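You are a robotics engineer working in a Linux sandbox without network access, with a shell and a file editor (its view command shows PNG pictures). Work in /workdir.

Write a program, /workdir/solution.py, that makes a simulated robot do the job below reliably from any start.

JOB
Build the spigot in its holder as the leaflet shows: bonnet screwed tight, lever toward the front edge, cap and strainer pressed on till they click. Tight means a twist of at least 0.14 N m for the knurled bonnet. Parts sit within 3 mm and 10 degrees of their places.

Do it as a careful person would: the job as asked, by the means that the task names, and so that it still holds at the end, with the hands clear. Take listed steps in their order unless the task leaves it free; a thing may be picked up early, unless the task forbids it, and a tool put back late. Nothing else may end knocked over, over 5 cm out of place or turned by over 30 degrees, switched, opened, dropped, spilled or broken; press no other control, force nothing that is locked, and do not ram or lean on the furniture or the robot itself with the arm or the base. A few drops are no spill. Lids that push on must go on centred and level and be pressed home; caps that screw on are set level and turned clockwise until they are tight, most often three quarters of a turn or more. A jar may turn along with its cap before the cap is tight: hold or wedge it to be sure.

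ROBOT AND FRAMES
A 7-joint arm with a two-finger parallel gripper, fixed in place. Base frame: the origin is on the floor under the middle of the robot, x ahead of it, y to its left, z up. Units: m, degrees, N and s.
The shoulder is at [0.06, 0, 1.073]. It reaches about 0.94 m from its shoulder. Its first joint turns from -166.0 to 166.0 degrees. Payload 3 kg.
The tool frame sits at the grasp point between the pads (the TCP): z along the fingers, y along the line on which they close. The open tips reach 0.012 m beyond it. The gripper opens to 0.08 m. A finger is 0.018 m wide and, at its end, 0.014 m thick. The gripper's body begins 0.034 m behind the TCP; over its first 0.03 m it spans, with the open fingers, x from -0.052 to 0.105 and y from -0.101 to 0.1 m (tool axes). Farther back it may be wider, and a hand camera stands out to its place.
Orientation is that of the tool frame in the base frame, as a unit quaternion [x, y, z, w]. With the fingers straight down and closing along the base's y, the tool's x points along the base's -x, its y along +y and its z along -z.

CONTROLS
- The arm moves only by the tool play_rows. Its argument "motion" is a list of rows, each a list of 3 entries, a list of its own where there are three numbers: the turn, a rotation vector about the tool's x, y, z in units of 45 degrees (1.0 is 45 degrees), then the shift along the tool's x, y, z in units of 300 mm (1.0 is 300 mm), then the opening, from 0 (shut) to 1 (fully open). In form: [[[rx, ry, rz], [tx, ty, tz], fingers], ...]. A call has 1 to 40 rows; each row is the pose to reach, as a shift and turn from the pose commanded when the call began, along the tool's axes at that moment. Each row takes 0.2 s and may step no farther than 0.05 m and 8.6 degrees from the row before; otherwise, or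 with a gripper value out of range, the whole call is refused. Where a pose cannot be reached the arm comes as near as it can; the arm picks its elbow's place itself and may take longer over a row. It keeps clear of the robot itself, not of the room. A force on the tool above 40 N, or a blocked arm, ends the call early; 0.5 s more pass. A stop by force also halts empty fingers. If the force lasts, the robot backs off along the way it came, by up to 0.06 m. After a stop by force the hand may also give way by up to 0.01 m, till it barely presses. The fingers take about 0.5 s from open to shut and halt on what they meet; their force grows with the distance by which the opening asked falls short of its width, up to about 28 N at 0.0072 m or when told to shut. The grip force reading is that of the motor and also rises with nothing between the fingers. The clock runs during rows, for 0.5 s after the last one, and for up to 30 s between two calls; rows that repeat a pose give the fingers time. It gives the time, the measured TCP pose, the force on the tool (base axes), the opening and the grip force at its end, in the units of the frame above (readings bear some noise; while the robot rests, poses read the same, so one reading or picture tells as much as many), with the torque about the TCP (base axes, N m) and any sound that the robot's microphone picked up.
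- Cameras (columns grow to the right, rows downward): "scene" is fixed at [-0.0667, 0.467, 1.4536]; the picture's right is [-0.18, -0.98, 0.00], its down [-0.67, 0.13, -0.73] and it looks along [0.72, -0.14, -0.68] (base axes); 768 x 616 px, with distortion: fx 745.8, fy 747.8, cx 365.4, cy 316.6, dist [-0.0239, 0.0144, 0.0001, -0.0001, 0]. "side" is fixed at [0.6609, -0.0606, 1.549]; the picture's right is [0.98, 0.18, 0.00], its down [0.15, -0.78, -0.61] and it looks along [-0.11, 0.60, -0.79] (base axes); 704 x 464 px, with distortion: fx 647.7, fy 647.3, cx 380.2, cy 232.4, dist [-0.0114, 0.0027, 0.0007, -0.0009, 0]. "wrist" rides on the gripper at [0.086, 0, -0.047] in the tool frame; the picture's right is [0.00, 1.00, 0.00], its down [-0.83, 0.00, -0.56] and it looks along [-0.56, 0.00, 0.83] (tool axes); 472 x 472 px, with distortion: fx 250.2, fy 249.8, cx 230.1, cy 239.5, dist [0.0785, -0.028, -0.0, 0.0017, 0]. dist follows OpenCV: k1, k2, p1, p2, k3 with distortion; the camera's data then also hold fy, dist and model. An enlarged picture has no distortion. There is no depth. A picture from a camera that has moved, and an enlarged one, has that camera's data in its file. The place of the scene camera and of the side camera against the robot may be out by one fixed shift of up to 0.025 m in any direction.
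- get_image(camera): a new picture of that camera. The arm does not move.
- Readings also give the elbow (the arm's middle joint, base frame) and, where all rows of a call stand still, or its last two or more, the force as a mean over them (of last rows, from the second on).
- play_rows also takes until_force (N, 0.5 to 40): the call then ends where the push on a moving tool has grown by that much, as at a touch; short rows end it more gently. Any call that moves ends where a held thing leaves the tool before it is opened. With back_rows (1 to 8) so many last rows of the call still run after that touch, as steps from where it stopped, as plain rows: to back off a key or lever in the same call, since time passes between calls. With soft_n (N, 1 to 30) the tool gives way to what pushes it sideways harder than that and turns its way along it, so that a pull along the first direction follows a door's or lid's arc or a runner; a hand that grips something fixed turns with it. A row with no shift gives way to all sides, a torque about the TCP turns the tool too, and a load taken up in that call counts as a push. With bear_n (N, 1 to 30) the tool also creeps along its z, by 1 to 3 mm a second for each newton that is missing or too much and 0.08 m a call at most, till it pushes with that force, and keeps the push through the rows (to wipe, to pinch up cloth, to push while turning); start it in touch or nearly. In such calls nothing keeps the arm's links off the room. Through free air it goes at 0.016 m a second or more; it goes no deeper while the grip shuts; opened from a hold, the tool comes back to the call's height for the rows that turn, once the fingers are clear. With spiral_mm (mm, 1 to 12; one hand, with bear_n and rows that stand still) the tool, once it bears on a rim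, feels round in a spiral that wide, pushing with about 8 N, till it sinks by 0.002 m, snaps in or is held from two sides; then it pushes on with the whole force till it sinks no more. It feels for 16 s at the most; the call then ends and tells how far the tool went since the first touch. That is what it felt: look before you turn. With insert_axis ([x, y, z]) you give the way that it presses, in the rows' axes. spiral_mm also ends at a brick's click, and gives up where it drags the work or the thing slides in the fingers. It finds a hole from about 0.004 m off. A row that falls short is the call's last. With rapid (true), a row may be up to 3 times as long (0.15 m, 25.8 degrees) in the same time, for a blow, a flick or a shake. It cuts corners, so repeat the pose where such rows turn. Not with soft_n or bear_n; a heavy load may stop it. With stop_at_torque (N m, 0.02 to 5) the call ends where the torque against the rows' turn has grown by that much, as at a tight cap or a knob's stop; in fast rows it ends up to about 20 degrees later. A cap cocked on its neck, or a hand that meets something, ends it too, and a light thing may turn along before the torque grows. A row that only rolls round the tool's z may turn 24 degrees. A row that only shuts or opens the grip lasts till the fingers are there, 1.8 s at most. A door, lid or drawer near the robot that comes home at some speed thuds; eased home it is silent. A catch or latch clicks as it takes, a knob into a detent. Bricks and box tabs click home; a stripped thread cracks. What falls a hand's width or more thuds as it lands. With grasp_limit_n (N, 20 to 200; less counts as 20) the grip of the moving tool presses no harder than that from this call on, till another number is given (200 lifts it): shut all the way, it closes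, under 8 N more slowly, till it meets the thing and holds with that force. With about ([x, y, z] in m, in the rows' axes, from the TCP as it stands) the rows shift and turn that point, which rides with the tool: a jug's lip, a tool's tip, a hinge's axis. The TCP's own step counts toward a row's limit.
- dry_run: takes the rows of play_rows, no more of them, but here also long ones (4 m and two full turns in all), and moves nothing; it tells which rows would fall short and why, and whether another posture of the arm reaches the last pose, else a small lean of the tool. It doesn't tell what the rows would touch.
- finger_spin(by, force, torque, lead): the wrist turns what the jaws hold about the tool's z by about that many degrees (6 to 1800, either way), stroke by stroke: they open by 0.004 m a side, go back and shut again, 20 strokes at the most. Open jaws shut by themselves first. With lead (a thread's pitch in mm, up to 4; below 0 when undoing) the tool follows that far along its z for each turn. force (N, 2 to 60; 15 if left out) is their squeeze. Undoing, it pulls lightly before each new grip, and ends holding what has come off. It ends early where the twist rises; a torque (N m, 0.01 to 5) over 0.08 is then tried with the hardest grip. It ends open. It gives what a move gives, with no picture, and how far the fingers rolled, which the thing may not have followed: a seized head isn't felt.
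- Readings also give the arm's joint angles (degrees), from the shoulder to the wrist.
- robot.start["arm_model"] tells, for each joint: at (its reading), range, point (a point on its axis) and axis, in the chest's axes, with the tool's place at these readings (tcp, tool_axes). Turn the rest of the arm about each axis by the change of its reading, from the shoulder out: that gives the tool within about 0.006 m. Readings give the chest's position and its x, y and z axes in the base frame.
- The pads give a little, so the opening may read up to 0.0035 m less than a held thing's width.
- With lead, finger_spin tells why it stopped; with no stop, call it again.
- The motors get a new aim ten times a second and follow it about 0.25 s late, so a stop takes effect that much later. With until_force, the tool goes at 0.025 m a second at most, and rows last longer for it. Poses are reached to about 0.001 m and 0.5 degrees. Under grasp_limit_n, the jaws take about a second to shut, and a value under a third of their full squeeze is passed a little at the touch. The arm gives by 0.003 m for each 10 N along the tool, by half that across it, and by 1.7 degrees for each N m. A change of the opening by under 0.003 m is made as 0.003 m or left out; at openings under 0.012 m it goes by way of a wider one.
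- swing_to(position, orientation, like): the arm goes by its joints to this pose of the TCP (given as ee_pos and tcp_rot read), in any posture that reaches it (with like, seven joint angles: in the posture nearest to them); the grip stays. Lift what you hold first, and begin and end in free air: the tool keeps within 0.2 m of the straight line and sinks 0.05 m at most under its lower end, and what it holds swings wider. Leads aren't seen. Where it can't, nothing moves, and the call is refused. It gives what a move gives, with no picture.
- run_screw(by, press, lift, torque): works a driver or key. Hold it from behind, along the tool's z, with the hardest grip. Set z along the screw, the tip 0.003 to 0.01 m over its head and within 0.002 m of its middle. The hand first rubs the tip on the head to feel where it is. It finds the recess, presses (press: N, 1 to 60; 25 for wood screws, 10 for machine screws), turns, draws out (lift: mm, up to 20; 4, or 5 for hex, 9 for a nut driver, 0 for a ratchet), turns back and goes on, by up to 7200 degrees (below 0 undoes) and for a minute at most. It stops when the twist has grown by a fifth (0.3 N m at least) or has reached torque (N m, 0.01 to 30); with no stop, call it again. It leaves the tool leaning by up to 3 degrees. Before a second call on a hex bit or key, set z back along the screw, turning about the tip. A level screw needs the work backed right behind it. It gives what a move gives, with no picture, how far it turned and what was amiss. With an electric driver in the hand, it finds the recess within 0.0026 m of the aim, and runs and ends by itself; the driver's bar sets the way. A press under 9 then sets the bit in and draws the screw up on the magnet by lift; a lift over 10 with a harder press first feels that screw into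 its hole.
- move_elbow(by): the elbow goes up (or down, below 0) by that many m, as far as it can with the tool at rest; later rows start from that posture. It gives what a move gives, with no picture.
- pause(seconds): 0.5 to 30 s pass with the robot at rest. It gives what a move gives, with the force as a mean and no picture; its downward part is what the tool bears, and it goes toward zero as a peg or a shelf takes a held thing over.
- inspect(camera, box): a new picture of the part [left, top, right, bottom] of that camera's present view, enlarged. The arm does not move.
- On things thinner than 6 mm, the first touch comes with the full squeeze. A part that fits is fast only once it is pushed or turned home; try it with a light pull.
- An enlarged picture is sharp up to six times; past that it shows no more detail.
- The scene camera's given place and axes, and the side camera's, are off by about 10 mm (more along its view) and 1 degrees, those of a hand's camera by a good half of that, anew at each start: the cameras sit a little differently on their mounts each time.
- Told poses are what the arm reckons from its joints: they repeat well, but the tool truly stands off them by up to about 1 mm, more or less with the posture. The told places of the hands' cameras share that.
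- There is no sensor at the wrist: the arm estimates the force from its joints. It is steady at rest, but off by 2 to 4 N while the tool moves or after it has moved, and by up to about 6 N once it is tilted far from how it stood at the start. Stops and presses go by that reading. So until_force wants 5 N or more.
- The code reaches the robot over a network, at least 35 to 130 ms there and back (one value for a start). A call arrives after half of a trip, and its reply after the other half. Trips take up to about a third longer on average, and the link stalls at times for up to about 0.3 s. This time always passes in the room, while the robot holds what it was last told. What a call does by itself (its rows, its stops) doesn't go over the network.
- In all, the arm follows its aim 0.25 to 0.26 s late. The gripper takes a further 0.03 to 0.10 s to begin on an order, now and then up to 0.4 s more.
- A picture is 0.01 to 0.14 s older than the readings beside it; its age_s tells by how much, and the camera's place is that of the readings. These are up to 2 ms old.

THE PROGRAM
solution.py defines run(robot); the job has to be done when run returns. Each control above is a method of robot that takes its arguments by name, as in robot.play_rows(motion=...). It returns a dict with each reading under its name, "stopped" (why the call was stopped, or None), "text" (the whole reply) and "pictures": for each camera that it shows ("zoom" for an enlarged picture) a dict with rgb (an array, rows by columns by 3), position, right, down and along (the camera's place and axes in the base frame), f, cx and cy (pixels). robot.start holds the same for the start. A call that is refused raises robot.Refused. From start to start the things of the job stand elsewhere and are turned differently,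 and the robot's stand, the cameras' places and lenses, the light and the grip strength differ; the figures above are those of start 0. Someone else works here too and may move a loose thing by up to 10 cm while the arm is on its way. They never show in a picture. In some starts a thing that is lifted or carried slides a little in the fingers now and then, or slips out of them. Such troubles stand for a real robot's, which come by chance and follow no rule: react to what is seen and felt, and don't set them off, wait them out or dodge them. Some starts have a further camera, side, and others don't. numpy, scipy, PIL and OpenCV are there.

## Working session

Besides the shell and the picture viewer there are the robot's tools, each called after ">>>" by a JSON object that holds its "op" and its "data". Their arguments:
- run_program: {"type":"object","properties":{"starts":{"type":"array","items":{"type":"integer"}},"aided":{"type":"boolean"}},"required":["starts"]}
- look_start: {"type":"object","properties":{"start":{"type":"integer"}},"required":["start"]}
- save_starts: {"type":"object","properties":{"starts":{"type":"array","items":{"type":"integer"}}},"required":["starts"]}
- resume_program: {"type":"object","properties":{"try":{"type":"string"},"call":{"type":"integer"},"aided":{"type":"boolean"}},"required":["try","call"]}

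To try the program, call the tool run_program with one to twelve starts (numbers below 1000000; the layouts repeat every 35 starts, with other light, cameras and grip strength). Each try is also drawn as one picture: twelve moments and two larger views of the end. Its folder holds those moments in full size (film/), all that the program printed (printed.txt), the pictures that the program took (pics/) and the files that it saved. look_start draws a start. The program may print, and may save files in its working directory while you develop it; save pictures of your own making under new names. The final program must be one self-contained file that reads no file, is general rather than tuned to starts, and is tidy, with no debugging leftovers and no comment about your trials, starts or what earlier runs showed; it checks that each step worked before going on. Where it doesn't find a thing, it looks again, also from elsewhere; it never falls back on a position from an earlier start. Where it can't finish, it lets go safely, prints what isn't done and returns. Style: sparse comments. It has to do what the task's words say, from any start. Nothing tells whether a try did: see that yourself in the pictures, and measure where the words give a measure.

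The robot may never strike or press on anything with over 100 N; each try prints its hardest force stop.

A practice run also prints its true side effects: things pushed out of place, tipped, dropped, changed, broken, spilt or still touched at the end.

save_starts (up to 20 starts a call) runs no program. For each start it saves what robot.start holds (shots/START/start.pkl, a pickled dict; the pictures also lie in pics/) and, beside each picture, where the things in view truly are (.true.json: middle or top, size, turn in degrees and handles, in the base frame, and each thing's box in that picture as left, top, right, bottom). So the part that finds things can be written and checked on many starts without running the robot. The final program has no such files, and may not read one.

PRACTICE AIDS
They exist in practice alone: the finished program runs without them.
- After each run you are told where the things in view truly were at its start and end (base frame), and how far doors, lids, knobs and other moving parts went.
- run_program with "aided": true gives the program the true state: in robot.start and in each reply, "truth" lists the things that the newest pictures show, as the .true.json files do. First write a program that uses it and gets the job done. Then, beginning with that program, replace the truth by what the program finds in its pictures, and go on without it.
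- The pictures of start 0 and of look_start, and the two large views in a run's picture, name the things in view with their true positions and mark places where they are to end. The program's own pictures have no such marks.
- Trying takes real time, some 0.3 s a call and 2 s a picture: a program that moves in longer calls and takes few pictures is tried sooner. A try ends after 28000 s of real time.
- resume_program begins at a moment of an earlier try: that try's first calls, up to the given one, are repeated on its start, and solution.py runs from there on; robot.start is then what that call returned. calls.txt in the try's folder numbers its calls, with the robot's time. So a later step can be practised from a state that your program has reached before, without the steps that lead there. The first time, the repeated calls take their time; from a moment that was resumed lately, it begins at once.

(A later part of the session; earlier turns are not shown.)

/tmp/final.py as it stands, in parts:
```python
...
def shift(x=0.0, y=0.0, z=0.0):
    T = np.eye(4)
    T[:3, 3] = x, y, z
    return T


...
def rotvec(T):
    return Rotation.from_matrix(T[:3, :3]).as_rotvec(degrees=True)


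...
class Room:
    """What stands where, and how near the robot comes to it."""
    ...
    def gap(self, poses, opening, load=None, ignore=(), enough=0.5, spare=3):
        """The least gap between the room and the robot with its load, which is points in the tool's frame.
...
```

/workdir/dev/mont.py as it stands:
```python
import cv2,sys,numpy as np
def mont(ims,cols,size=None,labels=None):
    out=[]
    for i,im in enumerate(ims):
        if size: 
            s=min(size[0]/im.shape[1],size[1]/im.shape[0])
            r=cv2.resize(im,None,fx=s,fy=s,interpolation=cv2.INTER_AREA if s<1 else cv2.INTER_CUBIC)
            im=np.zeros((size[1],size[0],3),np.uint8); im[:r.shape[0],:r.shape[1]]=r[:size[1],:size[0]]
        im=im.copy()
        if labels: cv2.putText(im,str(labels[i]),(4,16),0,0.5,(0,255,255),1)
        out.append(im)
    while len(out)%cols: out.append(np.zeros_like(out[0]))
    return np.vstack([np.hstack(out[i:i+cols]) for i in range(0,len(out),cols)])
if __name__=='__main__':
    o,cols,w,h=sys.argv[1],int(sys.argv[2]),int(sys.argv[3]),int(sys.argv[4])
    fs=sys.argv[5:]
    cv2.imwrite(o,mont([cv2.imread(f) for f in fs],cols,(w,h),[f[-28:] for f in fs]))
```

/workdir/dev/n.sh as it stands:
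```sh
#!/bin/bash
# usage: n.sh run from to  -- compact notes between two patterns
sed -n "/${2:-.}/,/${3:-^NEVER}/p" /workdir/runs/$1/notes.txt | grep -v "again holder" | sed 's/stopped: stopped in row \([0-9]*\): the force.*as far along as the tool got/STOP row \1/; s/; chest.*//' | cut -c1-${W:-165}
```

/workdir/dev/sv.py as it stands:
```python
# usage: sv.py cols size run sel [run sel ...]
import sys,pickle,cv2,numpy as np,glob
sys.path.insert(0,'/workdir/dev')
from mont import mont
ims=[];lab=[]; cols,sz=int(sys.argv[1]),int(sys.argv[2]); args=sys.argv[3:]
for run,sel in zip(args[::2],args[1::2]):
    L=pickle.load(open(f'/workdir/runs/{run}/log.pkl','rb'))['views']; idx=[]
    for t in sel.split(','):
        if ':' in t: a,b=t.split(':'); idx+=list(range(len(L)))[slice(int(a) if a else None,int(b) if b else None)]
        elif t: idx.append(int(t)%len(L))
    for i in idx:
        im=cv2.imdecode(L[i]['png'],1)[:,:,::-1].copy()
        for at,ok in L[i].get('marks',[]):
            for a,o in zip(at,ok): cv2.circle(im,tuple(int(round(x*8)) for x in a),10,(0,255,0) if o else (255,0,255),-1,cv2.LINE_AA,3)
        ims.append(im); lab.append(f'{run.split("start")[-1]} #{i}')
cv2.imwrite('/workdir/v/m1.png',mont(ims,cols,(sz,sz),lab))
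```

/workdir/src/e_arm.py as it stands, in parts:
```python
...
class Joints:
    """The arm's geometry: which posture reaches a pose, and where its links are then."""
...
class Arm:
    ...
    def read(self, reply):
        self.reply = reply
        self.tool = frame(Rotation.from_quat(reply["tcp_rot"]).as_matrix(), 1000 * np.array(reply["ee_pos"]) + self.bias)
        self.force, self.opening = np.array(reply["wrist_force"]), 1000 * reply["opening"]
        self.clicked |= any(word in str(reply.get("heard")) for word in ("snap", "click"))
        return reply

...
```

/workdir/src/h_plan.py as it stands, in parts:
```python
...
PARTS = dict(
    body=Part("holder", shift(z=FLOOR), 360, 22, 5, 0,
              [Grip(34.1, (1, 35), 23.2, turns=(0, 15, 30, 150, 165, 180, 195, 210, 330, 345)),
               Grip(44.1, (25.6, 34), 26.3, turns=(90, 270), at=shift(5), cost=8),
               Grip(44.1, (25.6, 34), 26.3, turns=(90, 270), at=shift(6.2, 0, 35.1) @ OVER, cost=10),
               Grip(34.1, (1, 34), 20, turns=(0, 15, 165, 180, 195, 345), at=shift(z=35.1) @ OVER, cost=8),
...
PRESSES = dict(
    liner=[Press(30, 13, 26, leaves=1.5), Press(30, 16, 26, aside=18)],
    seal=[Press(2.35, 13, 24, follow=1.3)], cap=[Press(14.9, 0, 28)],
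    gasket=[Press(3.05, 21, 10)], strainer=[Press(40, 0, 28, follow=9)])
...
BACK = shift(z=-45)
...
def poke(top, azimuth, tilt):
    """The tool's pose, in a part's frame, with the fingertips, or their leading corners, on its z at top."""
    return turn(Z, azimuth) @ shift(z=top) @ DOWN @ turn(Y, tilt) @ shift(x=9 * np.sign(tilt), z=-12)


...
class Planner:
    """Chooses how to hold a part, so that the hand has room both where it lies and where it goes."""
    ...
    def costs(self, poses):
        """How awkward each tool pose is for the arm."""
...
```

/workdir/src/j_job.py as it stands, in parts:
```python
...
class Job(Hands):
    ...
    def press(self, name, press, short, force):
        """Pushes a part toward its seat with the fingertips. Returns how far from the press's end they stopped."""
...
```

>>> {"op": "run_program", "data": {"starts": [77,83,85,86,88,89,91,94,96,98,99,102]}}

```text
start 77: the program ran to its end; ended at 719 s after 418 calls; force stops 0; side effects: none; picture: runs/066_start77/film.png
truly, at the start (base frame, m): spigot body middle [0.256, 0.46, 0.758], turned -36.0 degrees; valve liner middle [0.206, 0.544, 0.755], turned -84.0 degrees; valve core middle [0.352, 0.427, 0.773], turned 18.0 degrees; stem seal middle [0.509, 0.672, 0.755], turned -7.0 degrees; spigot lever middle [0.434, 0.411, 0.746], turned 122.0 degrees; shank gasket middle [0.502, 0.618, 0.762], turned -97.0 degrees; knurled bonnet middle [0.332, 0.61, 0.75], turned 169.0 degrees; stem cap middle [0.56, 0.479, 0.748], turned -7.0 degrees; mesh strainer middle [0.499, 0.56, 0.757], turned 159.0 degrees; gift bottle middle [0.073, 0.465, 0.812], turned -25.0 degrees; gift bottle middle [0.073, 0.55, 0.812], turned 0.0 degrees; gift bottle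 middle [0.073, 0.635, 0.812], turned 25.0 degrees; carrying handle middle [-0.095, 0.426, 0.761], turned 90.0 degrees; handle rest middle [-0.095, 0.425, 0.749], turned 0.0 degrees; carrier base middle [-0.095, 0.545, 0.746], turned 0.0 degrees
truly, at the end (base frame, m): spigot body middle [0.384, 0.555, 0.792], turned -1.0 degrees; valve liner middle [0.384, 0.555, 0.793], turned -91.0 degrees; valve core middle [0.384, 0.556, 0.811], turned 0.0 degrees; stem seal middle [0.384, 0.556, 0.811], turned -79.0 degrees; spigot lever middle [0.384, 0.535, 0.828], turned 0.0 degrees; shank gasket middle [0.414, 0.555, 0.791], turned -91.0 degrees; knurled bonnet middle [0.384, 0.555, 0.812], turned 103.0 degrees; stem cap middle [0.384, 0.556, 0.843], turned 1.0 degrees; mesh strainer middle [0.451, 0.554, 0.792], turned -91.0 degrees; gift bottle middle [0.073, 0.465, 0.812], turned -25.0 degrees; gift bottle middle [0.073, 0.55, 0.812], turned 0.0 degrees; gift bottle middle [0.073, 0.635, 0.812], turned 25.0 degrees; parts rest middle [0.502, 0.616, 0.748], turned -7.0 degrees
The spigot is built.

start 83: the program ran to its end; ended at 1023 s after 489 calls; force stops 0; side effects: none; picture: runs/066_start83/film.png
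truly, at the start (base frame, m): spigot body middle [0.314, 0.473, 0.758], turned -118.0 degrees; valve liner middle [0.512, 0.606, 0.755], turned -125.0 degrees; valve core middle [0.299, 0.566, 0.773], turned 113.0 degrees; stem seal middle [0.591, 0.618, 0.755], turned 3.0 degrees; spigot lever middle [0.469, 0.439, 0.746], turned -135.0 degrees; shank gasket middle [0.595, 0.563, 0.762], turned -87.0 degrees; knurled bonnet middle [0.225, 0.656, 0.75], turned -86.0 degrees; stem cap middle [0.509, 0.503, 0.748], turned -164.0 degrees; mesh strainer middle [0.603, 0.506, 0.757], turned 170.0 degrees; parts rest middle [0.595, 0.562, 0.748], turned 3.0 degrees; gift bottle middle [0.123, 0.515, 0.812], turned -25.0 degrees
truly, at the end (base frame, m): spigot body middle [0.435, 0.605, 0.792], turned 0.0 degrees; valve liner middle [0.435, 0.605, 0.793], turned -180.0 degrees; valve core middle [0.435, 0.605, 0.811], turned -1.0 degrees; stem seal middle [0.435, 0.605, 0.811], turned 37.0 degrees; spigot lever middle [0.435, 0.584, 0.829], turned 0.0 degrees; shank gasket middle [0.465, 0.605, 0.792], turned 90.0 degrees; knurled bonnet middle [0.435, 0.605, 0.812], turned -112.0 degrees; stem cap middle [0.435, 0.605, 0.843], turned -151.0 degrees; mesh strainer middle [0.502, 0.605, 0.792], turned -90.0 degrees; gift bottle middle [0.123, 0.515, 0.812], turned -25.0 degrees; gift bottle middle [0.123, 0.6, 0.812], turned 0.0 degrees; gift bottle middle [0.123, 0.685, 0.812], turned 25.0 degrees; parts rest middle [0.595, 0.562, 0.748], turned 3.0 degrees
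The spigot is built.

start 85: the program ran to its end; ended at 803 s after 445 calls; force stops 0; side effects: none; picture: runs/066_start85/film.png
truly, at the start (base frame, m): spigot body middle [0.636, 0.55, 0.758], turned -123.0 degrees; valve liner middle [0.565, 0.309, 0.755], turned -158.0 degrees; valve core middle [0.655, 0.456, 0.773], turned 143.0 degrees; stem seal middle [0.745, 0.523, 0.755], turned 3.0 degrees; spigot lever middle [0.663, 0.393, 0.746], turned 16.0 degrees; shank gasket middle [0.747, 0.468, 0.762], turned -88.0 degrees; knurled bonnet middle [0.49, 0.449, 0.75], turned 81.0 degrees; stem cap middle [0.641, 0.324, 0.748], turned -22.0 degrees; mesh strainer middle [0.754, 0.411, 0.757], turned 169.0 degrees; gift bottle middle [0.273, 0.365, 0.812], turned -25.0 degrees; gift bottle middle [0.273, 0.45, 0.812], turned 0.0 degrees; gift bottle middle [0.273, 0.535, 0.812], turned 25.0 degrees; parts rest middle [0.747, 0.467, 0.748], turned 3.0 degrees
truly, at the end (base frame, m): spigot body middle [0.586, 0.455, 0.792], turned 0.0 degrees; valve liner middle [0.586, 0.455, 0.793], turned 179.0 degrees; valve core middle [0.586, 0.455, 0.811], turned -177.0 degrees; stem seal middle [0.586, 0.455, 0.811], turned 178.0 degrees; spigot lever middle [0.587, 0.434, 0.828], turned 3.0 degrees; shank gasket middle [0.615, 0.455, 0.792], turned -90.0 degrees; knurled bonnet middle [0.585, 0.455, 0.812], turned 16.0 degrees; stem cap middle [0.586, 0.455, 0.843], turned -15.0 degrees; mesh strainer middle [0.652, 0.454, 0.792], turned 90.0 degrees; gift bottle middle [0.273, 0.365, 0.812], turned -25.0 degrees; gift bottle middle [0.273, 0.45, 0.812], turned 0.0 degrees; gift bottle middle [0.273, 0.535, 0.812], turned 25.0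 degrees; carrying handle middle [0.105, 0.326, 0.761], turned 90.0 degrees
The spigot is built.

start 86: the program ran to its end; ended at 789 s after 432 calls; force stops 0; side effects: none; picture: runs/066_start86/film.png
truly, at the start (base frame, m): spigot body middle [0.172, 0.66, 0.758], turned -95.0 degrees; valve liner middle [0.412, 0.74, 0.755], turned 86.0 degrees; valve core middle [0.086, 0.545, 0.773], turned 161.0 degrees; stem seal middle [0.488, 0.663, 0.755], turned -34.0 degrees; spigot lever middle [0.332, 0.475, 0.746], turned -164.0 degrees; shank gasket middle [0.457, 0.617, 0.762], turned -124.0 degrees; knurled bonnet middle [0.343, 0.733, 0.75], turned 99.0 degrees; stem cap middle [0.441, 0.489, 0.748], turned -6.0 degrees; mesh strainer middle [0.429, 0.567, 0.757], turned 133.0 degrees; parts rest middle [0.456, 0.616, 0.748], turned -34.0 degrees
truly, at the end (base frame, m): spigot body middle [0.334, 0.605, 0.792], turned 0.0 degrees; valve liner middle [0.334, 0.605, 0.793], turned 0.0 degrees; valve core middle [0.334, 0.605, 0.811], turned 0.0 degrees; stem seal middle [0.334, 0.604, 0.811], turned -106.0 degrees; spigot lever middle [0.333, 0.583, 0.828], turned 0.0 degrees; shank gasket middle [0.364, 0.605, 0.791], turned -90.0 degrees; knurled bonnet middle [0.334, 0.605, 0.812], turned 64.0 degrees; stem cap middle [0.334, 0.605, 0.843], turned 10.0 degrees; mesh strainer middle [0.401, 0.605, 0.792], turned -90.0 degrees; gift bottle middle [0.023, 0.515, 0.812], turned -25.0 degrees; gift bottle middle [0.023, 0.6, 0.812], turned 0.0 degrees; parts rest middle [0.457, 0.616, 0.748], turned -34.0 degrees; gift bottle middle [0.023, 0.685, 0.812], turned 25.0 degrees
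The spigot is built.

start 88: the program ran to its end; ended at 626 s after 283 calls; force stops 0; side effects: none; picture: runs/066_start88/film.png
truly, at the start (base frame, m): spigot body middle [0.459, 0.644, 0.758], turned -164.0 degrees; valve liner middle [0.389, 0.724, 0.755], turned -69.0 degrees; valve core middle [0.316, 0.47, 0.773], turned 120.0 degrees; stem seal middle [0.536, 0.597, 0.755], turned -41.0 degrees; spigot lever middle [0.226, 0.53, 0.746], turned 171.0 degrees; shank gasket middle [0.5, 0.556, 0.762], turned -131.0 degrees; knurled bonnet middle [0.284, 0.576, 0.75], turned -123.0 degrees; stem cap middle [0.334, 0.329, 0.748], turned -23.0 degrees; mesh strainer middle [0.466, 0.51, 0.757], turned 125.0 degrees; gift bottle middle [0.098, 0.701, 0.812], turned -70.0 degrees
truly, at the end (base frame, m): spigot body middle [0.382, 0.544, 0.792], turned -45.0 degrees; valve liner middle [0.382, 0.545, 0.793], turned -45.0 degrees; valve core middle [0.381, 0.545, 0.811], turned 136.0 degrees; stem seal middle [0.381, 0.544, 0.824], turned -125.0 degrees; spigot lever middle [0.226, 0.53, 0.746], turned 171.0 degrees; shank gasket middle [0.508, 0.54, 0.762], turned 53.0 degrees; knurled bonnet middle [0.284, 0.576, 0.75], turned -123.0 degrees; stem cap middle [0.334, 0.329, 0.748], turned -23.0 degrees; mesh strainer middle [0.474, 0.497, 0.757], turned 73.0 degrees; parts rest middle [0.509, 0.541, 0.748], turned -37.0 degrees; gift bottle middle [0.098, 0.701, 0.812], turned -70.0 degrees; gift bottle middle [0.158, 0.762, 0.812], turned -45.0 degrees
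Not fitted: seal, bonnet, lever, cap, gasket, strainer.
Trouble: there is no room to press the seal home.

start 89: the program ran to its end; ended at 667 s after 402 calls; force stops 0; side effects: none; picture: runs/066_start89/film.png
truly, at the start (base frame, m): spigot body middle [0.241, 0.42, 0.758], turned -10.0 degrees; valve liner middle [0.342, 0.653, 0.755], turned 30.0 degrees; valve core middle [0.124, 0.563, 0.773], turned -126.0 degrees; stem seal middle [0.44, 0.585, 0.755], turned -10.0 degrees; spigot lever middle [0.409, 0.377, 0.746], turned -29.0 degrees; shank gasket middle [0.43, 0.53, 0.762], turned -100.0 degrees; knurled bonnet middle [0.267, 0.631, 0.75], turned -107.0 degrees; stem cap middle [0.507, 0.495, 0.748], turned 16.0 degrees; mesh strainer middle [0.424, 0.474, 0.757], turned 156.0 degrees; gift bottle middle [0.023, 0.415, 0.812], turned -25.0 degrees; gift bottle middle [0.023, 0.5, 0.812], turned 0.0 degrees; gift bottle middle [0.023, 0.585, 0.812], turned 25.0 degrees; parts rest middle [0.429, 0.53, 0.748], turned -10.0 degrees
truly, at the end (base frame, m): spigot body middle [0.333, 0.505, 0.792], turned 0.0 degrees; valve liner middle [0.333, 0.505, 0.793], turned 0.0 degrees; valve core middle [0.333, 0.505, 0.811], turned 178.0 degrees; stem seal middle [0.333, 0.505, 0.811], turned -6.0 degrees; spigot lever middle [0.332, 0.484, 0.829], turned -2.0 degrees; shank gasket middle [0.363, 0.505, 0.792], turned -90.0 degrees; knurled bonnet middle [0.333, 0.505, 0.812], turned -114.0 degrees; stem cap middle [0.333, 0.505, 0.843], turned 72.0 degrees; mesh strainer middle [0.4, 0.505, 0.792], turned -91.0 degrees; parts rest middle [0.429, 0.529, 0.748], turned -10.0 degrees; gift bottle middle [0.023, 0.415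, 0.812], turned -25.0 degrees; gift bottle middle [0.023, 0.5, 0.812], turned 0.0 degrees; gift bottle middle [0.023, 0.585, 0.812], turned 25.0 degrees
The spigot is built.

start 91: the program ran to its end; ended at 898 s after 472 calls; force stops 0; side effects: none; picture: runs/066_start91/film.png
truly, at the start (base frame, m): spigot body middle [0.326, 0.498, 0.758], turned 124.0 degrees; valve liner middle [0.706, 0.581, 0.755], turned -26.0 degrees; valve core middle [0.518, 0.416, 0.773], turned 151.0 degrees; stem seal middle [0.601, 0.632, 0.755], turned 20.0 degrees; spigot lever middle [0.561, 0.443, 0.746], turned 172.0 degrees; shank gasket middle [0.62, 0.58, 0.762], turned -70.0 degrees; knurled bonnet middle [0.437, 0.594, 0.75], turned -68.0 degrees; stem cap middle [0.613, 0.459, 0.748], turned 26.0 degrees; mesh strainer middle [0.644, 0.528, 0.757], turned -173.0 degrees; gift bottle middle [0.223, 0.465, 0.812], turned -25.0 degrees; gift bottle middle [0.223, 0.55, 0.812], turned 0.0 degrees; carrying handle middle [0.055, 0.426, 0.761], turned 90.0 degrees; handle rest middle [0.055, 0.425, 0.749], turned 0.0 degrees; gift bottle middle [0.223, 0.635, 0.812], turned 25.0 degrees; carrier base middle [0.055, 0.545, 0.746], turned 0.0 degrees; handle knob middle [-0.005, 0.65, 0.75], turned 0.0 degrees
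truly, at the end (base frame, m): spigot body middle [0.533, 0.555, 0.792], turned 0.0 degrees; valve liner middle [0.533, 0.555, 0.793], turned 0.0 degrees; valve core middle [0.533, 0.555, 0.811], turned 0.0 degrees; stem seal middle [0.533, 0.555, 0.811], turned 155.0 degrees; spigot lever middle [0.534, 0.534, 0.828], turned 0.0 degrees; shank gasket middle [0.563, 0.555, 0.791], turned -90.0 degrees; knurled bonnet middle [0.533, 0.555, 0.812], turned -97.0 degrees; stem cap middle [0.533, 0.555, 0.843], turned 10.0 degrees; mesh strainer middle [0.6, 0.555, 0.792], turned -167.0 degrees; gift bottle middle [0.223, 0.465, 0.812], turned -25.0 degrees; gift bottle middle [0.223, 0.55, 0.812], turned 0.0 degrees; gift bottle middle [0.223, 0.635, 0.812], turned 25.0 degrees; carrying handle middle [0.055, 0.426, 0.761], turned 90.0 degrees; parts rest middle [0.62, 0.58, 0.748], turned 20.0 degrees
The spigot is built.

start 94: the program ran to its end; ended at 712 s after 397 calls; force stops 0; side effects: none; picture: runs/066_start94/film.png
truly, at the start (base frame, m): spigot body middle [0.219, 0.372, 0.758], turned -16.0 degrees; valve liner middle [0.14, 0.649, 0.755], turned -122.0 degrees; valve core middle [0.328, 0.459, 0.773], turned 16.0 degrees; stem seal middle [0.408, 0.648, 0.755], turned 23.0 degrees; spigot lever middle [0.351, 0.409, 0.746], turned 97.0 degrees; shank gasket middle [0.43, 0.597, 0.762], turned -67.0 degrees; knurled bonnet middle [0.289, 0.662, 0.75], turned 115.0 degrees; stem cap middle [0.46, 0.411, 0.748], turned -179.0 degrees; mesh strainer middle [0.457, 0.546, 0.757], turned -170.0 degrees; gift bottle middle [-0.027, 0.465, 0.812], turned -25.0 degrees; gift bottle middle [-0.027, 0.55, 0.812], turned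 0.0 degrees; gift bottle middle [-0.027, 0.635, 0.812], turned 25.0 degrees; carrying handle middle [-0.195, 0.426, 0.761], turned 90.0 degrees; handle rest middle [-0.195, 0.425, 0.749], turned 0.0 degrees; carrier base middle [-0.195, 0.545, 0.746], turned 0.0 degrees
truly, at the end (base frame, m): spigot body middle [0.283, 0.555, 0.792], turned -1.0 degrees; valve liner middle [0.283, 0.555, 0.793], turned 179.0 degrees; valve core middle [0.283, 0.555, 0.811], turned 0.0 degrees; stem seal middle [0.284, 0.555, 0.811], turned 37.0 degrees; spigot lever middle [0.283, 0.535, 0.828], turned -1.0 degrees; shank gasket middle [0.313, 0.555, 0.792], turned -91.0 degrees; knurled bonnet middle [0.283, 0.555, 0.812], turned 94.0 degrees; stem cap middle [0.283, 0.555, 0.843], turned -163.0 degrees; mesh strainer middle [0.35, 0.554, 0.792], turned -91.0 degrees; gift bottle middle [-0.027, 0.465, 0.812], turned -25.0 degrees; parts rest middle [0.43, 0.596, 0.748], turned 23.0 degrees; gift bottle middle [-0.027, 0.55, 0.812], turned 0.0 degrees; gift bottle middle [-0.027, 0.635, 0.812], turned 25.0 degrees
The spigot is built.

start 96: the program ran to its end; ended at 730 s after 414 calls; force stops 0; side effects: none; picture: runs/066_start96/film.png
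truly, at the start (base frame, m): spigot body middle [0.591, 0.468, 0.758], turned -171.0 degrees; valve liner middle [0.315, 0.413, 0.755], turned -72.0 degrees; valve core middle [0.731, 0.363, 0.773], turned 142.0 degrees; stem seal middle [0.657, 0.316, 0.755], turned -56.0 degrees; spigot lever middle [0.467, 0.298, 0.746], turned -3.0 degrees; shank gasket middle [0.611, 0.286, 0.762], turned -146.0 degrees; knurled bonnet middle [0.488, 0.568, 0.75], turned -68.0 degrees; stem cap middle [0.557, 0.176, 0.748], turned -31.0 degrees; mesh strainer middle [0.566, 0.251, 0.757], turned 110.0 degrees
truly, at the end (base frame, m): spigot body middle [0.522, 0.404, 0.792], turned -45.0 degrees; valve liner middle [0.522, 0.404, 0.793], turned -135.0 degrees; valve core middle [0.521, 0.405, 0.811], turned 135.0 degrees; stem seal middle [0.521, 0.405, 0.811], turned -70.0 degrees; spigot lever middle [0.507, 0.389, 0.829], turned -45.0 degrees; shank gasket middle [0.543, 0.383, 0.792], turned -135.0 degrees; knurled bonnet middle [0.522, 0.405, 0.812], turned -78.0 degrees; stem cap middle [0.521, 0.405, 0.843], turned -13.0 degrees; mesh strainer middle [0.569, 0.357, 0.792], turned -135.0 degrees; parts rest middle [0.611, 0.286, 0.748], turned -56.0 degrees; gift bottle middle [0.239, 0.56, 0.812], turned -70.0 degrees; gift bottle middle [0.299, 0.62, 0.812], turned -45.0 degrees; gift bottle middle [0.359, 0.68, 0.812], turned -20.0 degrees
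The spigot is built.

start 98: the program ran to its end; ended at 784 s after 423 calls; force stops 0; side effects: none; picture: runs/066_start98/film.png
truly, at the start (base frame, m): spigot body middle [0.331, 0.473, 0.758], turned -119.0 degrees; valve liner middle [0.476, 0.64, 0.755], turned -100.0 degrees; valve core middle [0.309, 0.367, 0.773], turned -86.0 degrees; stem seal middle [0.644, 0.612, 0.755], turned -5.0 degrees; spigot lever middle [0.579, 0.396, 0.746], turned 147.0 degrees; shank gasket middle [0.64, 0.557, 0.762], turned -95.0 degrees; knurled bonnet middle [0.435, 0.524, 0.75], turned 36.0 degrees; stem cap middle [0.644, 0.281, 0.748], turned 171.0 degrees; mesh strainer middle [0.639, 0.5, 0.757], turned 162.0 degrees; gift bottle middle [0.173, 0.365, 0.812], turned -25.0 degrees
truly, at the end (base frame, m): spigot body middle [0.485, 0.455, 0.792], turned -1.0 degrees; valve liner middle [0.485, 0.456, 0.793], turned -91.0 degrees; valve core middle [0.486, 0.456, 0.811], turned -178.0 degrees; stem seal middle [0.486, 0.455, 0.811], turned -47.0 degrees; spigot lever middle [0.486, 0.434, 0.829], turned 2.0 degrees; shank gasket middle [0.515, 0.455, 0.792], turned -91.0 degrees; knurled bonnet middle [0.485, 0.455, 0.812], turned 30.0 degrees; stem cap middle [0.486, 0.456, 0.843], turned 179.0 degrees; mesh strainer middle [0.552, 0.454, 0.792], turned -91.0 degrees; gift bottle middle [0.173, 0.365, 0.812], turned -25.0 degrees; gift bottle middle [0.173, 0.45, 0.812], turned 0.0 degrees; gift bottle middle [0.173, 0.535, 0.812], turned 25.0 degrees; parts rest middle [0.64, 0.556, 0.748], turned -5.0 degrees
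The spigot is built.

start 99: the program ran to its end; ended at 824 s after 431 calls; force stops 0; side effects: none; picture: runs/066_start99/film.png
truly, at the start (base frame, m): spigot body middle [0.248, 0.427, 0.758], turned -84.0 degrees; valve liner middle [0.405, 0.643, 0.755], turned 153.0 degrees; valve core middle [0.332, 0.612, 0.773], turned -148.0 degrees; stem seal middle [0.543, 0.657, 0.755], turned 2.0 degrees; spigot lever middle [0.397, 0.443, 0.746], turned -151.0 degrees; shank gasket middle [0.544, 0.602, 0.762], turned -88.0 degrees; knurled bonnet middle [0.275, 0.522, 0.75], turned -62.0 degrees; stem cap middle [0.504, 0.417, 0.748], turned -49.0 degrees; mesh strainer middle [0.551, 0.545, 0.757], turned 168.0 degrees; parts rest middle [0.544, 0.601, 0.748], turned 2.0 degrees; gift bottle middle [0.123, 0.465, 0.812], turned -25.0 degrees
truly, at the end (base frame, m): spigot body middle [0.434, 0.555, 0.792], turned 0.0 degrees; valve liner middle [0.434, 0.555, 0.793], turned -180.0 degrees; valve core middle [0.434, 0.555, 0.811], turned 0.0 degrees; stem seal middle [0.434, 0.556, 0.811], turned 94.0 degrees; spigot lever middle [0.434, 0.534, 0.828], turned 0.0 degrees; shank gasket middle [0.464, 0.555, 0.791], turned -90.0 degrees; knurled bonnet middle [0.434, 0.555, 0.812], turned -69.0 degrees; stem cap middle [0.434, 0.555, 0.843], turned -45.0 degrees; mesh strainer middle [0.501, 0.555, 0.792], turned -90.0 degrees; gift bottle middle [0.123, 0.465, 0.812], turned -25.0 degrees; gift bottle middle [0.123, 0.55, 0.812], turned 0.0 degrees; gift bottle middle [0.123, 0.635, 0.812], turned 25.0 degrees; parts rest middle [0.544, 0.601, 0.748], turned 2.0 degrees
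The spigot is built.

start 102: the program ran to its end; ended at 403 s after 242 calls; force stops 0; side effects: none; picture: runs/066_start102/film.png
truly, at the start (base frame, m): spigot body middle [0.371, 0.58, 0.758], turned 73.0 degrees; valve liner middle [0.68, 0.428, 0.755], turned 153.0 degrees; valve core middle [0.253, 0.536, 0.773], turned -176.0 degrees; stem seal middle [0.633, 0.659, 0.755], turned 2.0 degrees; spigot lever middle [0.565, 0.552, 0.746], turned 12.0 degrees; shank gasket middle [0.636, 0.604, 0.762], turned -88.0 degrees; knurled bonnet middle [0.474, 0.723, 0.75], turned 164.0 degrees; stem cap middle [0.5, 0.456, 0.748], turned -17.0 degrees; mesh strainer middle [0.643, 0.547, 0.757], turned 169.0 degrees; gift bottle middle [0.173, 0.515, 0.812], turned -25.0 degrees; gift bottle middle [0.173, 0.6, 0.812], turned 0.0 degrees; carrying handle middle [0.005, 0.476, 0.761], turned 90.0 degrees; handle rest middle [0.005, 0.475, 0.749], turned 0.0 degrees; gift bottle middle [0.173, 0.685, 0.812], turned 25.0 degrees; carrier base middle [0.005, 0.595, 0.746], turned 0.0 degrees; handle knob middle [-0.055, 0.7, 0.75], turned 0.0 degrees
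truly, at the end (base frame, m): spigot body middle [0.485, 0.604, 0.792], turned 1.0 degrees; valve liner middle [0.485, 0.604, 0.794], turned -178.0 degrees; valve core middle [0.485, 0.604, 0.811], turned -179.0 degrees; stem seal middle [0.646, 0.677, 0.748], turned 1.0 degrees; spigot lever middle [0.565, 0.552, 0.746], turned 12.0 degrees; shank gasket middle [0.636, 0.604, 0.762], turned -88.0 degrees; knurled bonnet middle [0.474, 0.723, 0.75], turned 164.0 degrees; stem cap middle [0.5, 0.456, 0.748], turned -17.0 degrees; mesh strainer middle [0.326, 0.451, 0.751], turned 23.0 degrees; gift bottle middle [0.173, 0.515, 0.812], turned -25.0 degrees; gift bottle middle [0.173, 0.6, 0.812], turned 0.0 degrees; gift bottle middle [0.173, 0.685, 0.812], turned 25.0 degrees; carrying handle middle [0.005, 0.476, 0.761], turned 90.0 degrees
Not fitted: seal, bonnet, lever, cap, gasket, strainer.
Trouble: the seal can't be reached.
```

```bash
cd /workdir; W=175 dev/n.sh 066_start88 "DONE core" | grep -v "  try\|stayed" | head -80
```

```text
c216 DONE core
c216 seal plan lean 1 roll -12 G [0.0 -0.0 7.0 | z -0.000 0.000 -1.000 yaw -75.0] 25.70
c219 seal lies [543.9 588.5 754.2 | z 0.004 0.011 1.000 yaw -41.5] 0.23 change [11.26 -2.05 0.07 | -0.0 0.1 -0.2] #90
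c219 AGAIN the seal is not where it was
c224 rest [509.5 540.3 739.1 | z 0.000 0.000 1.000 yaw 142.9] 0.84
c225 seal on rest [-1.07 56.41 15.02 | 0.4 -0.0 0.0] 0.85 #93
c226 gasket on rest [-0.7 3.0 21.9 | z 1.000 0.005 -0.006 yaw -179.9] 0.66 #94
c227 strainer on rest [-21.5 -55.8 18.1 | z 0.999 -0.019 -0.047 yaw -179.9] 0.72 #95
c227 seal plan lean 4 roll -2 G [-0.0 -4.9 9.8 | z 0.000 0.070 -0.998 yaw -90.0] 25.70
c231 seal lies [542.8 585.8 754.1 | z -0.005 -0.007 1.000 yaw -37.0] 0.73 change [0.15 -0.05 -0.03 | 0.2 0.1 0.1] #96
c231 seal plan lean 4 roll -3 G [-0.0 -4.9 9.8 | z 0.000 0.070 -0.998 yaw -90.0] 25.70
c234 seal lies [542.7 585.9 754.0 | z 0.002 0.003 1.000 yaw -37.0] 0.75 change [-0.13 0.07 -0.18 | -0.2 -0.0 -0.0] #97
c238 in hand [-4.5 0.1 10.1 | z -0.072 -0.001 -0.997 yaw -180.0] 0.66 change [-0.0, -0.1, -0.0] [-0.4, 0.2, 0.1] open 24.60 26.10 #98
c238 seal deliver lean 4 roll 20 drop 23.8
c239    stopped: stopped in row 4: the held thing left the tool; the commanded pose is now the measured one [1.0, 1.5, -0.4]
c239    stuck stopped in row 4: the held thing left the tool; the commanded pose is now the measured one [540.0 581.6 871.1 | z 0.038 0.059 -0.998 yaw -127.2] [377.3 540.2 860
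c239 AGAIN the seal has left the fingers
c244 rest [509.4 540.3 739.0 | z 0.000 0.000 1.000 yaw -37.0] 0.80
c245 seal on rest [0.09 56.71 14.98 | -0.9 0.6 -0.0] 0.74 #101
c254 examined seal [85.0 143.9 -0.2 | z -0.000 0.000 1.000 yaw 44.9] [543.23 585.43 754.34 | -1.3 -1.2 0.5] 0.79 #102
c254 seal plan lean 10 roll -10 G [-0.4 -0.7 9.9 | z 0.087 0.150 -0.985 yaw -120.0] 25.70
c257 seal lies [543.42 585.44 754.24 | -1.3 -1.1 -0.6] 0.71 change [0.19 0.01 -0.11 | -0.0 0.2 -1.1] #105
c257 seal plan lean 10 roll -9 G [-0.4 -0.7 9.9 | z 0.087 0.150 -0.985 yaw -120.0] 25.70
c260 seal lies [543.43 585.83 754.42 | -0.2 0.1 -0.6] 0.73 change [0.00 0.39 0.19 | -0.2 0.1 -0.0] #106
c264 in hand [1.4 0.0 10.2 | z -0.175 -0.005 -0.985 yaw -180.0] 0.65 change [-0.0, 0.2, -0.4] [-0.2, -0.0, 0.1] open 24.20 25.70 #107
c264 seal deliver lean 10 roll 47 drop 22.0
c267 in hand [1.4 0.1 10.1 | z -0.167 -0.011 -0.986 yaw -179.9] 0.66 change [-0.0, 0.1, -0.0] [-0.3, -0.5, 0.1] open 24.20 26.30 #108
c269    again body [0.30 -0.05 -0.00 | 0.0 -0.0 -0.0] 0.71 #110
c270    again core [0.31 0.02 -0.01 | 0.0 0.1 -0.4] 0.54 #111
c272 in hand [1.4 0.1 10.2 | z -0.176 -0.009 -0.984 yaw -180.0] 0.64 change [-0.0, -0.1, 0.0] [0.1, 0.5, -0.0] open 24.20 25.50 #112
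c275 in hand [1.4 -0.0 10.1 | z -0.161 -0.013 -0.987 yaw -179.9] 0.66 change [-0.0, -0.1, -0.1] [-0.2, -0.9, 0.1] open 24.20 25.50 #113
c275 seal inserted [-0.01 -0.68 20.97 | -0.0 -0.5 -0.1] [2.3, 1.5, 2.0] False
c279    again body [-0.11 0.02 -0.00 | 0.0 -0.0 0.0] 0.64 #115
c280    again core [-0.17 -0.25 -0.01 | -0.3 0.1 -0.1] 0.57 #116
c281 seal on base [-0.6 -0.1 13.2 | z 0.002 0.003 1.000 yaw -120.1] 0.74 #117
c281 FAILED Traceback (most recent call last):
  File "solution.py", line 2218, in run
    step()
    ~~~~^^
  File "solution.py", line 2200, in build
    self.persist(self.fit, name)
    ~~~~~~~~~~~~^^^^^^^^^^^^^^^^
  File "solution.py", line 2166, in persist
    return step(*arguments)
  File "solution.py", line 2152, in fit
    short = self.press_home(name, short)
  File "solution.py", line 2048, in press_home
    felt, short = self.press(name, press, short, press.force + harder), self.measure(name)
                  ~~~~~~~~~~^^^^^^^^^^^^^^^^^^^^^^^^^^^^^^^^^^^^^^^^^^
  File "solution.py", line 2020, in press
    raise Unfinished(f"there is no room to press the {name} home")
<run_path>.Unfinished: there is no room to press the seal home

c283 END cpu 608 real 2186 ['there is no room to press the seal home']
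```

```bash
cd /workdir && W=175 dev/n.sh 066_start102 "DONE core" | grep -v "stayed\| spot" | head -50; grep -E "AGAIN|no route|stuck|refused|stopped: .*(limit|blocked)" runs/066_start{77,83,85,86,89,91,94,96,98,99}/notes.txt | cut -c6-150
```

```text
c201 DONE core
c201 seal plan lean 28 roll -178 G [-1.1 -1.1 9.9 | z 0.343 0.343 -0.875 yaw 45.0] 25.70
c205 seal lies [632.21 658.80 754.70 | -1.2 -0.2 2.8] 0.86 change [-0.12 -0.43 0.17 | 0.2 -0.0 0.2] #95
c205 seal plan lean 29 roll -179 G [-1.1 -1.1 9.9 | z 0.343 0.343 -0.875 yaw 45.0] 25.70
c208 seal lies [632.02 658.55 754.75 | 0.0 -0.0 2.8] 0.89 change [-0.20 -0.25 0.05 | 0.0 -0.0 0.0] #96
c212 in hand [-3.2 -0.2 9.3 | z 0.478 0.011 -0.878 yaw -179.7] 0.82 change [-0.0, -0.2, 0.1] [0.4, 0.4, 0.5] open 24.10 45.20 #97
c212 seal deliver lean 29 roll -65 drop 22.0
c213    heard thud in play_rows
c213    stopped: stopped in row 11: the held thing left the tool; the commanded pose is now the measured one [0.0, -0.5, 0.4]
c213    stuck stopped in row 11: the held thing left the tool; the commanded pose is now the measured one [586.9 640.2 879.1 | z 0.321 0.168 -0.932 yaw 20.6] [465.0 592.3 872.
c213 AGAIN the seal has left the fingers
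c216 rest [635.74 603.12 739.81 | 0.0 0.0 2.7] 0.71
c217 seal on rest [12.66 71.45 14.83 | -0.2 -0.1 0.0] 0.26 #100
c228       try [627.0 611.5 776.3 | z 0.997 0.049 0.057 yaw 11.8] [6.0] [0.0] 1.26
c228       try [550.9 630.5 809.1 | z -0.905 -0.002 0.424 yaw -180.0] [6.6] [0.0] 8.97
c228       try [548.3 630.4 808.9 | z -0.899 -0.001 0.437 yaw 178.8] [6.0] [0.0] 8.79
c228       try [627.2 615.0 801.1 | z -0.996 -0.054 -0.070 yaw 5.2] [5.7] [0.0] 12.23
c228 examined seal [102.37 35.22 -0.16 | -0.0 0.1 -0.2] None 0.45
c236       try [517.7 609.1 751.8 | z -0.812 -0.072 0.579 yaw 177.1] [3.2, 1.5, 0.9] [0.0, 0.0, 0.0] -3.96
c236       try [518.9 612.0 751.8 | z -0.814 0.062 0.577 yaw 167.6] [1.1, 2.1, 0.0] [0.0, 0.0, 0.0] -3.94
c236       try [521.9 599.9 758.6 | z -0.906 0.046 0.422 yaw 167.3] [1.8, 5.5, 2.1] [0.0, 0.0, 0.0] -0.17
c236       try [532.0 608.5 784.6 | z 0.055 -0.996 0.074 yaw -92.8] [2.6, 4.8, 2.0] [0, 0, 0] -7.03
c236 examined seal [74.98 4.99 -0.11 | -0.0 0.1 -0.2] None 0.45
c240       try [645.17 677.01 746.76 | -0.8 1.1 0.0] [9.0] [10.0] -0.60
c240       try [645.2 677.0 746.8 | z 0.009 0.011 1.000 yaw 154.3] [8.9] [10.0] -0.52
c240       try [645.2 677.0 746.7 | z 0.019 0.017 1.000 yaw 102.2] [9.0] [10.0] -0.63
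c240       try [645.1 677.1 746.5 | z 0.019 -0.045 0.999 yaw -102.8] [9.0] [10.0] -1.28
c240 examined seal [148.66 53.97 -0.23 | -0.0 0.1 -0.2] [645.1 677.1 746.5 | z 0.019 -0.045 0.999 yaw -102.8] 0.90 #114
c240 blocker None
c240 FAILED Traceback (most recent call last):
  File "solution.py", line 2218, in run
    step()
    ~~~~^^
  File "solution.py", line 2200, in build
    self.persist(self.fit, name)
    ~~~~~~~~~~~~^^^^^^^^^^^^^^^^
  File "solution.py", line 2166, in persist
    return step(*arguments)
  File "solution.py", line 2146, in fit
    self.make_room(name)
    ~~~~~~~~~~~~~~^^^^^^
  File "solution.py", line 2184, in make_room
    raise Unfinished(f"the {name} can't be reached")
<run_path>.Unfinished: the seal can't be reached

c242 END cpu 214 real 1194 ["the seal can't be reached"]
066_start77/notes.txt:c39 AGAIN the body is not where it was
066_start83/notes.txt:c141    stuck stopped in row 7: the held thing left the tool; the commanded pose is now the measured one [341.9 571.4 856.8
066_start83/notes.txt:c141 AGAIN the core has left the fingers
066_start83/notes.txt:c187 AGAIN the core had to be set down first
066_start83/notes.txt:c202 AGAIN the core had to be set down first
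066_start91/notes.txt:c309 AGAIN the cap is not where it was
066_start91/notes.txt:c357 AGAIN the gasket is not where it was
066_start98/notes.txt:c238 AGAIN the lever is not where it was
```

```bash
cd /workdir && export OMP_NUM_THREADS=1; cat dev/st.py; cat dev/t39.py; cat > dev/t71.py <<'E'
exec(open('dev/lib.py').read())
np.set_printoptions(suppress=True)
def note(*a): pass
def f(T): return np.r_[T[:3,3],rotvec(T)].round(2)
L=pickle.load(open('runs/066_start88/log.pkl','rb')); P=L['poses']
room=Room(Joints(L['start']),P['holder'][2,3],P); pl=Planner(room)
for n in P: print(n,f(inv(P['holder'])@P[n]))
seat=P['core']@PARTS['seal'].seat; press=PRESSES['seal'][0]
tools=[seat@poke(press.top,a,t) for a in range(0,360,15) for t in (0,10,-10,20,-20)]
c=pl.costs(tools); print(np.isfinite(c).sum())
for k in np.argsort(c)[:12]:
    way=[shift(*d*seat[:3,2])@tools[k] for d in np.linspace(1.5,17.2,3)]; away=[way[-1]@BACK,way[-1]@shift(z=-20)]
    print(k//5*15,k%5,c[k].round(1),[round(room.gap([T],13,ignore=('seal',)),1) for T in way+away],[round(room.gap([T],13,ignore=('seal','core')),1) for T in way+away])
E
python3 dev/t71.py; python3 dev/sv.py 3 450 066_start88 117 066_start102 99,114
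```

```text
exec(open('dev/lib.py').read())
def note(*a): pass
def state(run, tag):
    d=pickle.load(open(f'runs/{run}/state_{tag}.pkl','rb')); room=Room(Joints(d['start'])); room.level=d['level']; room.poses.update(d['poses']); return room
def at_view(run, i, tag='prepare'):
    room=state(run,tag); v=pickle.load(open(f'runs/{run}/log.pkl','rb'))['views'][i]; room.poses.clear(); room.poses.update(v['poses']); return room, v
__name__='x'
exec(open('dev/t7.py').read())
rng=np.random.default_rng(1)
name=sys.argv[1]; way=int(sys.argv[2])
for s in map(int,sys.argv[3:]):
    room=layout(s); pl=Planner(room)
    for n,p in PARTS.items():
        seat=room.poses[p.base]@p.seat
        if n==name: break
        room.poses[n]=seat
    room.poses.pop(name,None); out=[]
    for k in range(4):
        while True:
            T=room.poses['holder']@shift(rng.uniform(-220,160),rng.uniform(-170,100))@turn(Z,rng.uniform(0,360))@RESTING[name][way]
            if room.clearance(apply(T,skin_of(name)),ignore=('bench',))>8: break
        room.poses[name]=T; log=''; pl.used=[]; t0=time.time()
        for step in range(6):
            r=pl.plan(name,room.poses[name],seat,DOWN)
            if r is not None:
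                P=r.lying@r.grasp; del room.poses[name]; g=pl.deliver(name,seat,inv(r.grasp),r.width)[0]@r.grasp
                log+=f'{between(-Z,P[:3,2]):.0f}>{between(-Z,g[:3,2]):.0f}w{r.width:.0f}'; break
            r=pl.plan_aside(name,room.poses[name],DOWN)
            if r is None and pl.blocker(name,[n for n in list(PARTS)[list(PARTS).index(name)+1:] if n in room.poses],DOWN) is None and (w:=pl.plan_shove(name)): room.poses[name]=shift(*0.75*w[1])@room.poses[name]; log+='SHOVE(lean %.0f %s) '%(between(-Z,w[0][:3,2]),(room.poses['holder'][:3,:3].T@w[1]).round()); continue
            if r is None: log+='STUCK(%s reach %.0f near %s blocker %s)'%((inv(room.poses['holder'])@room.poses[name])[:2,3].round(), norm((room.poses[name][:3,3]-room.joints.shoulder)[:2]), [(n,round(float(shape_of(n).distance(apply(inv(P),room.poses[name][:3,3][None]))[0]))) for n,P in room.poses.items() if n!=name and shape_of(n).distance(apply(inv(P),room.poses[name][:3,3][None]))[0]<70], pl.blocker(name,[n for n in list(PARTS)[list(PARTS).index(name)+1:] if n in room.poses],DOWN)); del room.poses[name]; break
            P=r.lying@r.grasp; del room.poses[name]; c,g,st=pl.leave(name,r.grasp,r.width,pl.free_spots(name)); room.poses[name]=st; pl.used.append(st); h=round(apply(g,SHAPES[name].corners)[:,2].min()-740)
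            log+=f'aside({between(-Z,P[:3,2]):.0f}>{between(-Z,(g@r.grasp)[:3,2]):.0f}w{r.width:.0f} z{st[2,2]:.0f} tip{between(g[:3,2],st[:3,2]):.0f} h{h}) '
        else: del room.poses[name]; log+='LOOP'
        out.append(log+' %.0fs'%(time.time()-t0))
    print(name,way,s,' | '.join(out),flush=True)
holder [0. 0. 0. 0. 0. 0.]
leaflet [  0.39 207.8    0.11   0.01  -0.01  -6.05]
rest [93.43 88.13 -0.58 -0.02  0.    7.94]
gasket [92.44 91.05 21.41 -6.4  90.18  6.33]
strainer [79.77 29.95 17.63 -5.52 92.56  5.15]
bonnet [-90.87 -45.81  -0.3    0.4    0.45  45.2 ]
cap [ 119.41 -185.82   -0.37   -0.1    -0.09   47.74]
bottle [217. 821. 739.] [-311.4    80.51   -0.32   -0.02    0.01   44.94]
bottle [155. 761. 739.] [-312.91   -5.76   -0.3    -0.02    0.01   44.94]
bottle [ 97. 701. 739.] [-311.59  -89.2    -0.27   -0.02    0.01   44.94]
lever [ -87.58 -137.02   -0.37    0.11    0.36 -143.77]
body [-0.09 -0.34 34.14  0.13  0.09 -0.35]
liner [ -0.08  -0.35  38.14   0.14  -0.21 179.9 ]
core [ -0.26   0.09  38.2   -0.23  -0.68 179.05]
bottle [416. 556. 739.] [19.06 32.13 -0.1  -0.02  0.01 44.94]
seal [ 0.26 -0.22 83.78  0.41 -0.52 58.97]
105
330 0 0.0 [np.float64(-23.7), np.float64(-19.3), np.float64(-11.5), np.float64(-1.4), np.float64(-8.0)] [np.float64(-23.7), np.float64(-19.3), np.float64(-11.5), np.float64(-1.4), np.float64(-8.0)]
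315 0 0.0 [np.float64(-22.5), np.float64(-19.3), np.float64(-11.5), np.float64(-3.0), np.float64(-9.7)] [np.float64(-22.5), np.float64(-19.3), np.float64(-11.5), np.float64(-3.0), np.float64(-9.7)]
345 0 0.0 [np.float64(-22.5), np.float64(-19.3), np.float64(-11.5), np.float64(-3.0), np.float64(-9.6)] [np.float64(-22.5), np.float64(-19.3), np.float64(-11.5), np.float64(-3.0), np.float64(-9.6)]
300 0 0.1 [np.float64(-23.5), np.float64(-19.3), np.float64(-11.5), np.float64(-3.3), np.float64(-9.9)] [np.float64(-23.5), np.float64(-19.3), np.float64(-11.5), np.float64(-3.3), np.float64(-9.9)]
0 0 0.1 [np.float64(-23.6), np.float64(-19.3), np.float64(-11.5), np.float64(-3.3), np.float64(-9.9)] [np.float64(-23.6), np.float64(-19.3), np.float64(-11.5), np.float64(-3.3), np.float64(-9.9)]
285 0 0.1 [np.float64(-16.5), np.float64(-13.9), np.float64(-11.5), np.float64(-0.3), np.float64(-7.0)] [np.float64(-16.5), np.float64(-13.9), np.float64(-11.5), np.float64(-0.3), np.float64(-7.0)]
15 0 0.2 [np.float64(-16.1), np.float64(-14.0), np.float64(-11.5), np.float64(-0.4), np.float64(-7.0)] [np.float64(-16.1), np.float64(-14.0), np.float64(-11.5), np.float64(-0.4), np.float64(-7.0)]
270 0 0.3 [np.float64(-19.2), np.float64(-11.4), np.float64(-6.0), np.float64(4.5), np.float64(-2.2)] [np.float64(-19.2), np.float64(-11.4), np.float64(-6.0), np.float64(4.5), np.float64(-2.2)]
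30 0 0.3 [np.float64(-10.2), np.float64(-8.1), np.float64(-6.0), np.float64(4.4), np.float64(-2.2)] [np.float64(-10.2), np.float64(-8.1), np.float64(-6.0), np.float64(4.4), np.float64(-2.2)]
330 1 0.3 [np.float64(-23.1), np.float64(-18.3), np.float64(-12.2), np.float64(-1.1), np.float64(-8.2)] [np.float64(-23.1), np.float64(-18.3), np.float64(-12.2), np.float64(-1.1), np.float64(-8.2)]
315 1 0.4 [np.float64(-22.4), np.float64(-20.1), np.float64(-13.5), np.float64(-3.1), np.float64(-8.6)] [np.float64(-22.4), np.float64(-20.1), np.float64(-13.5), np.float64(-3.1), np.float64(-8.6)]
330 2 0.4 [np.float64(-23.6), np.float64(-18.5), np.float64(-12.4), np.float64(-1.1), np.float64(-8.2)] [np.float64(-23.6), np.float64(-18.5), np.float64(-12.4), np.float64(-1.1), np.float64(-8.2)]
```

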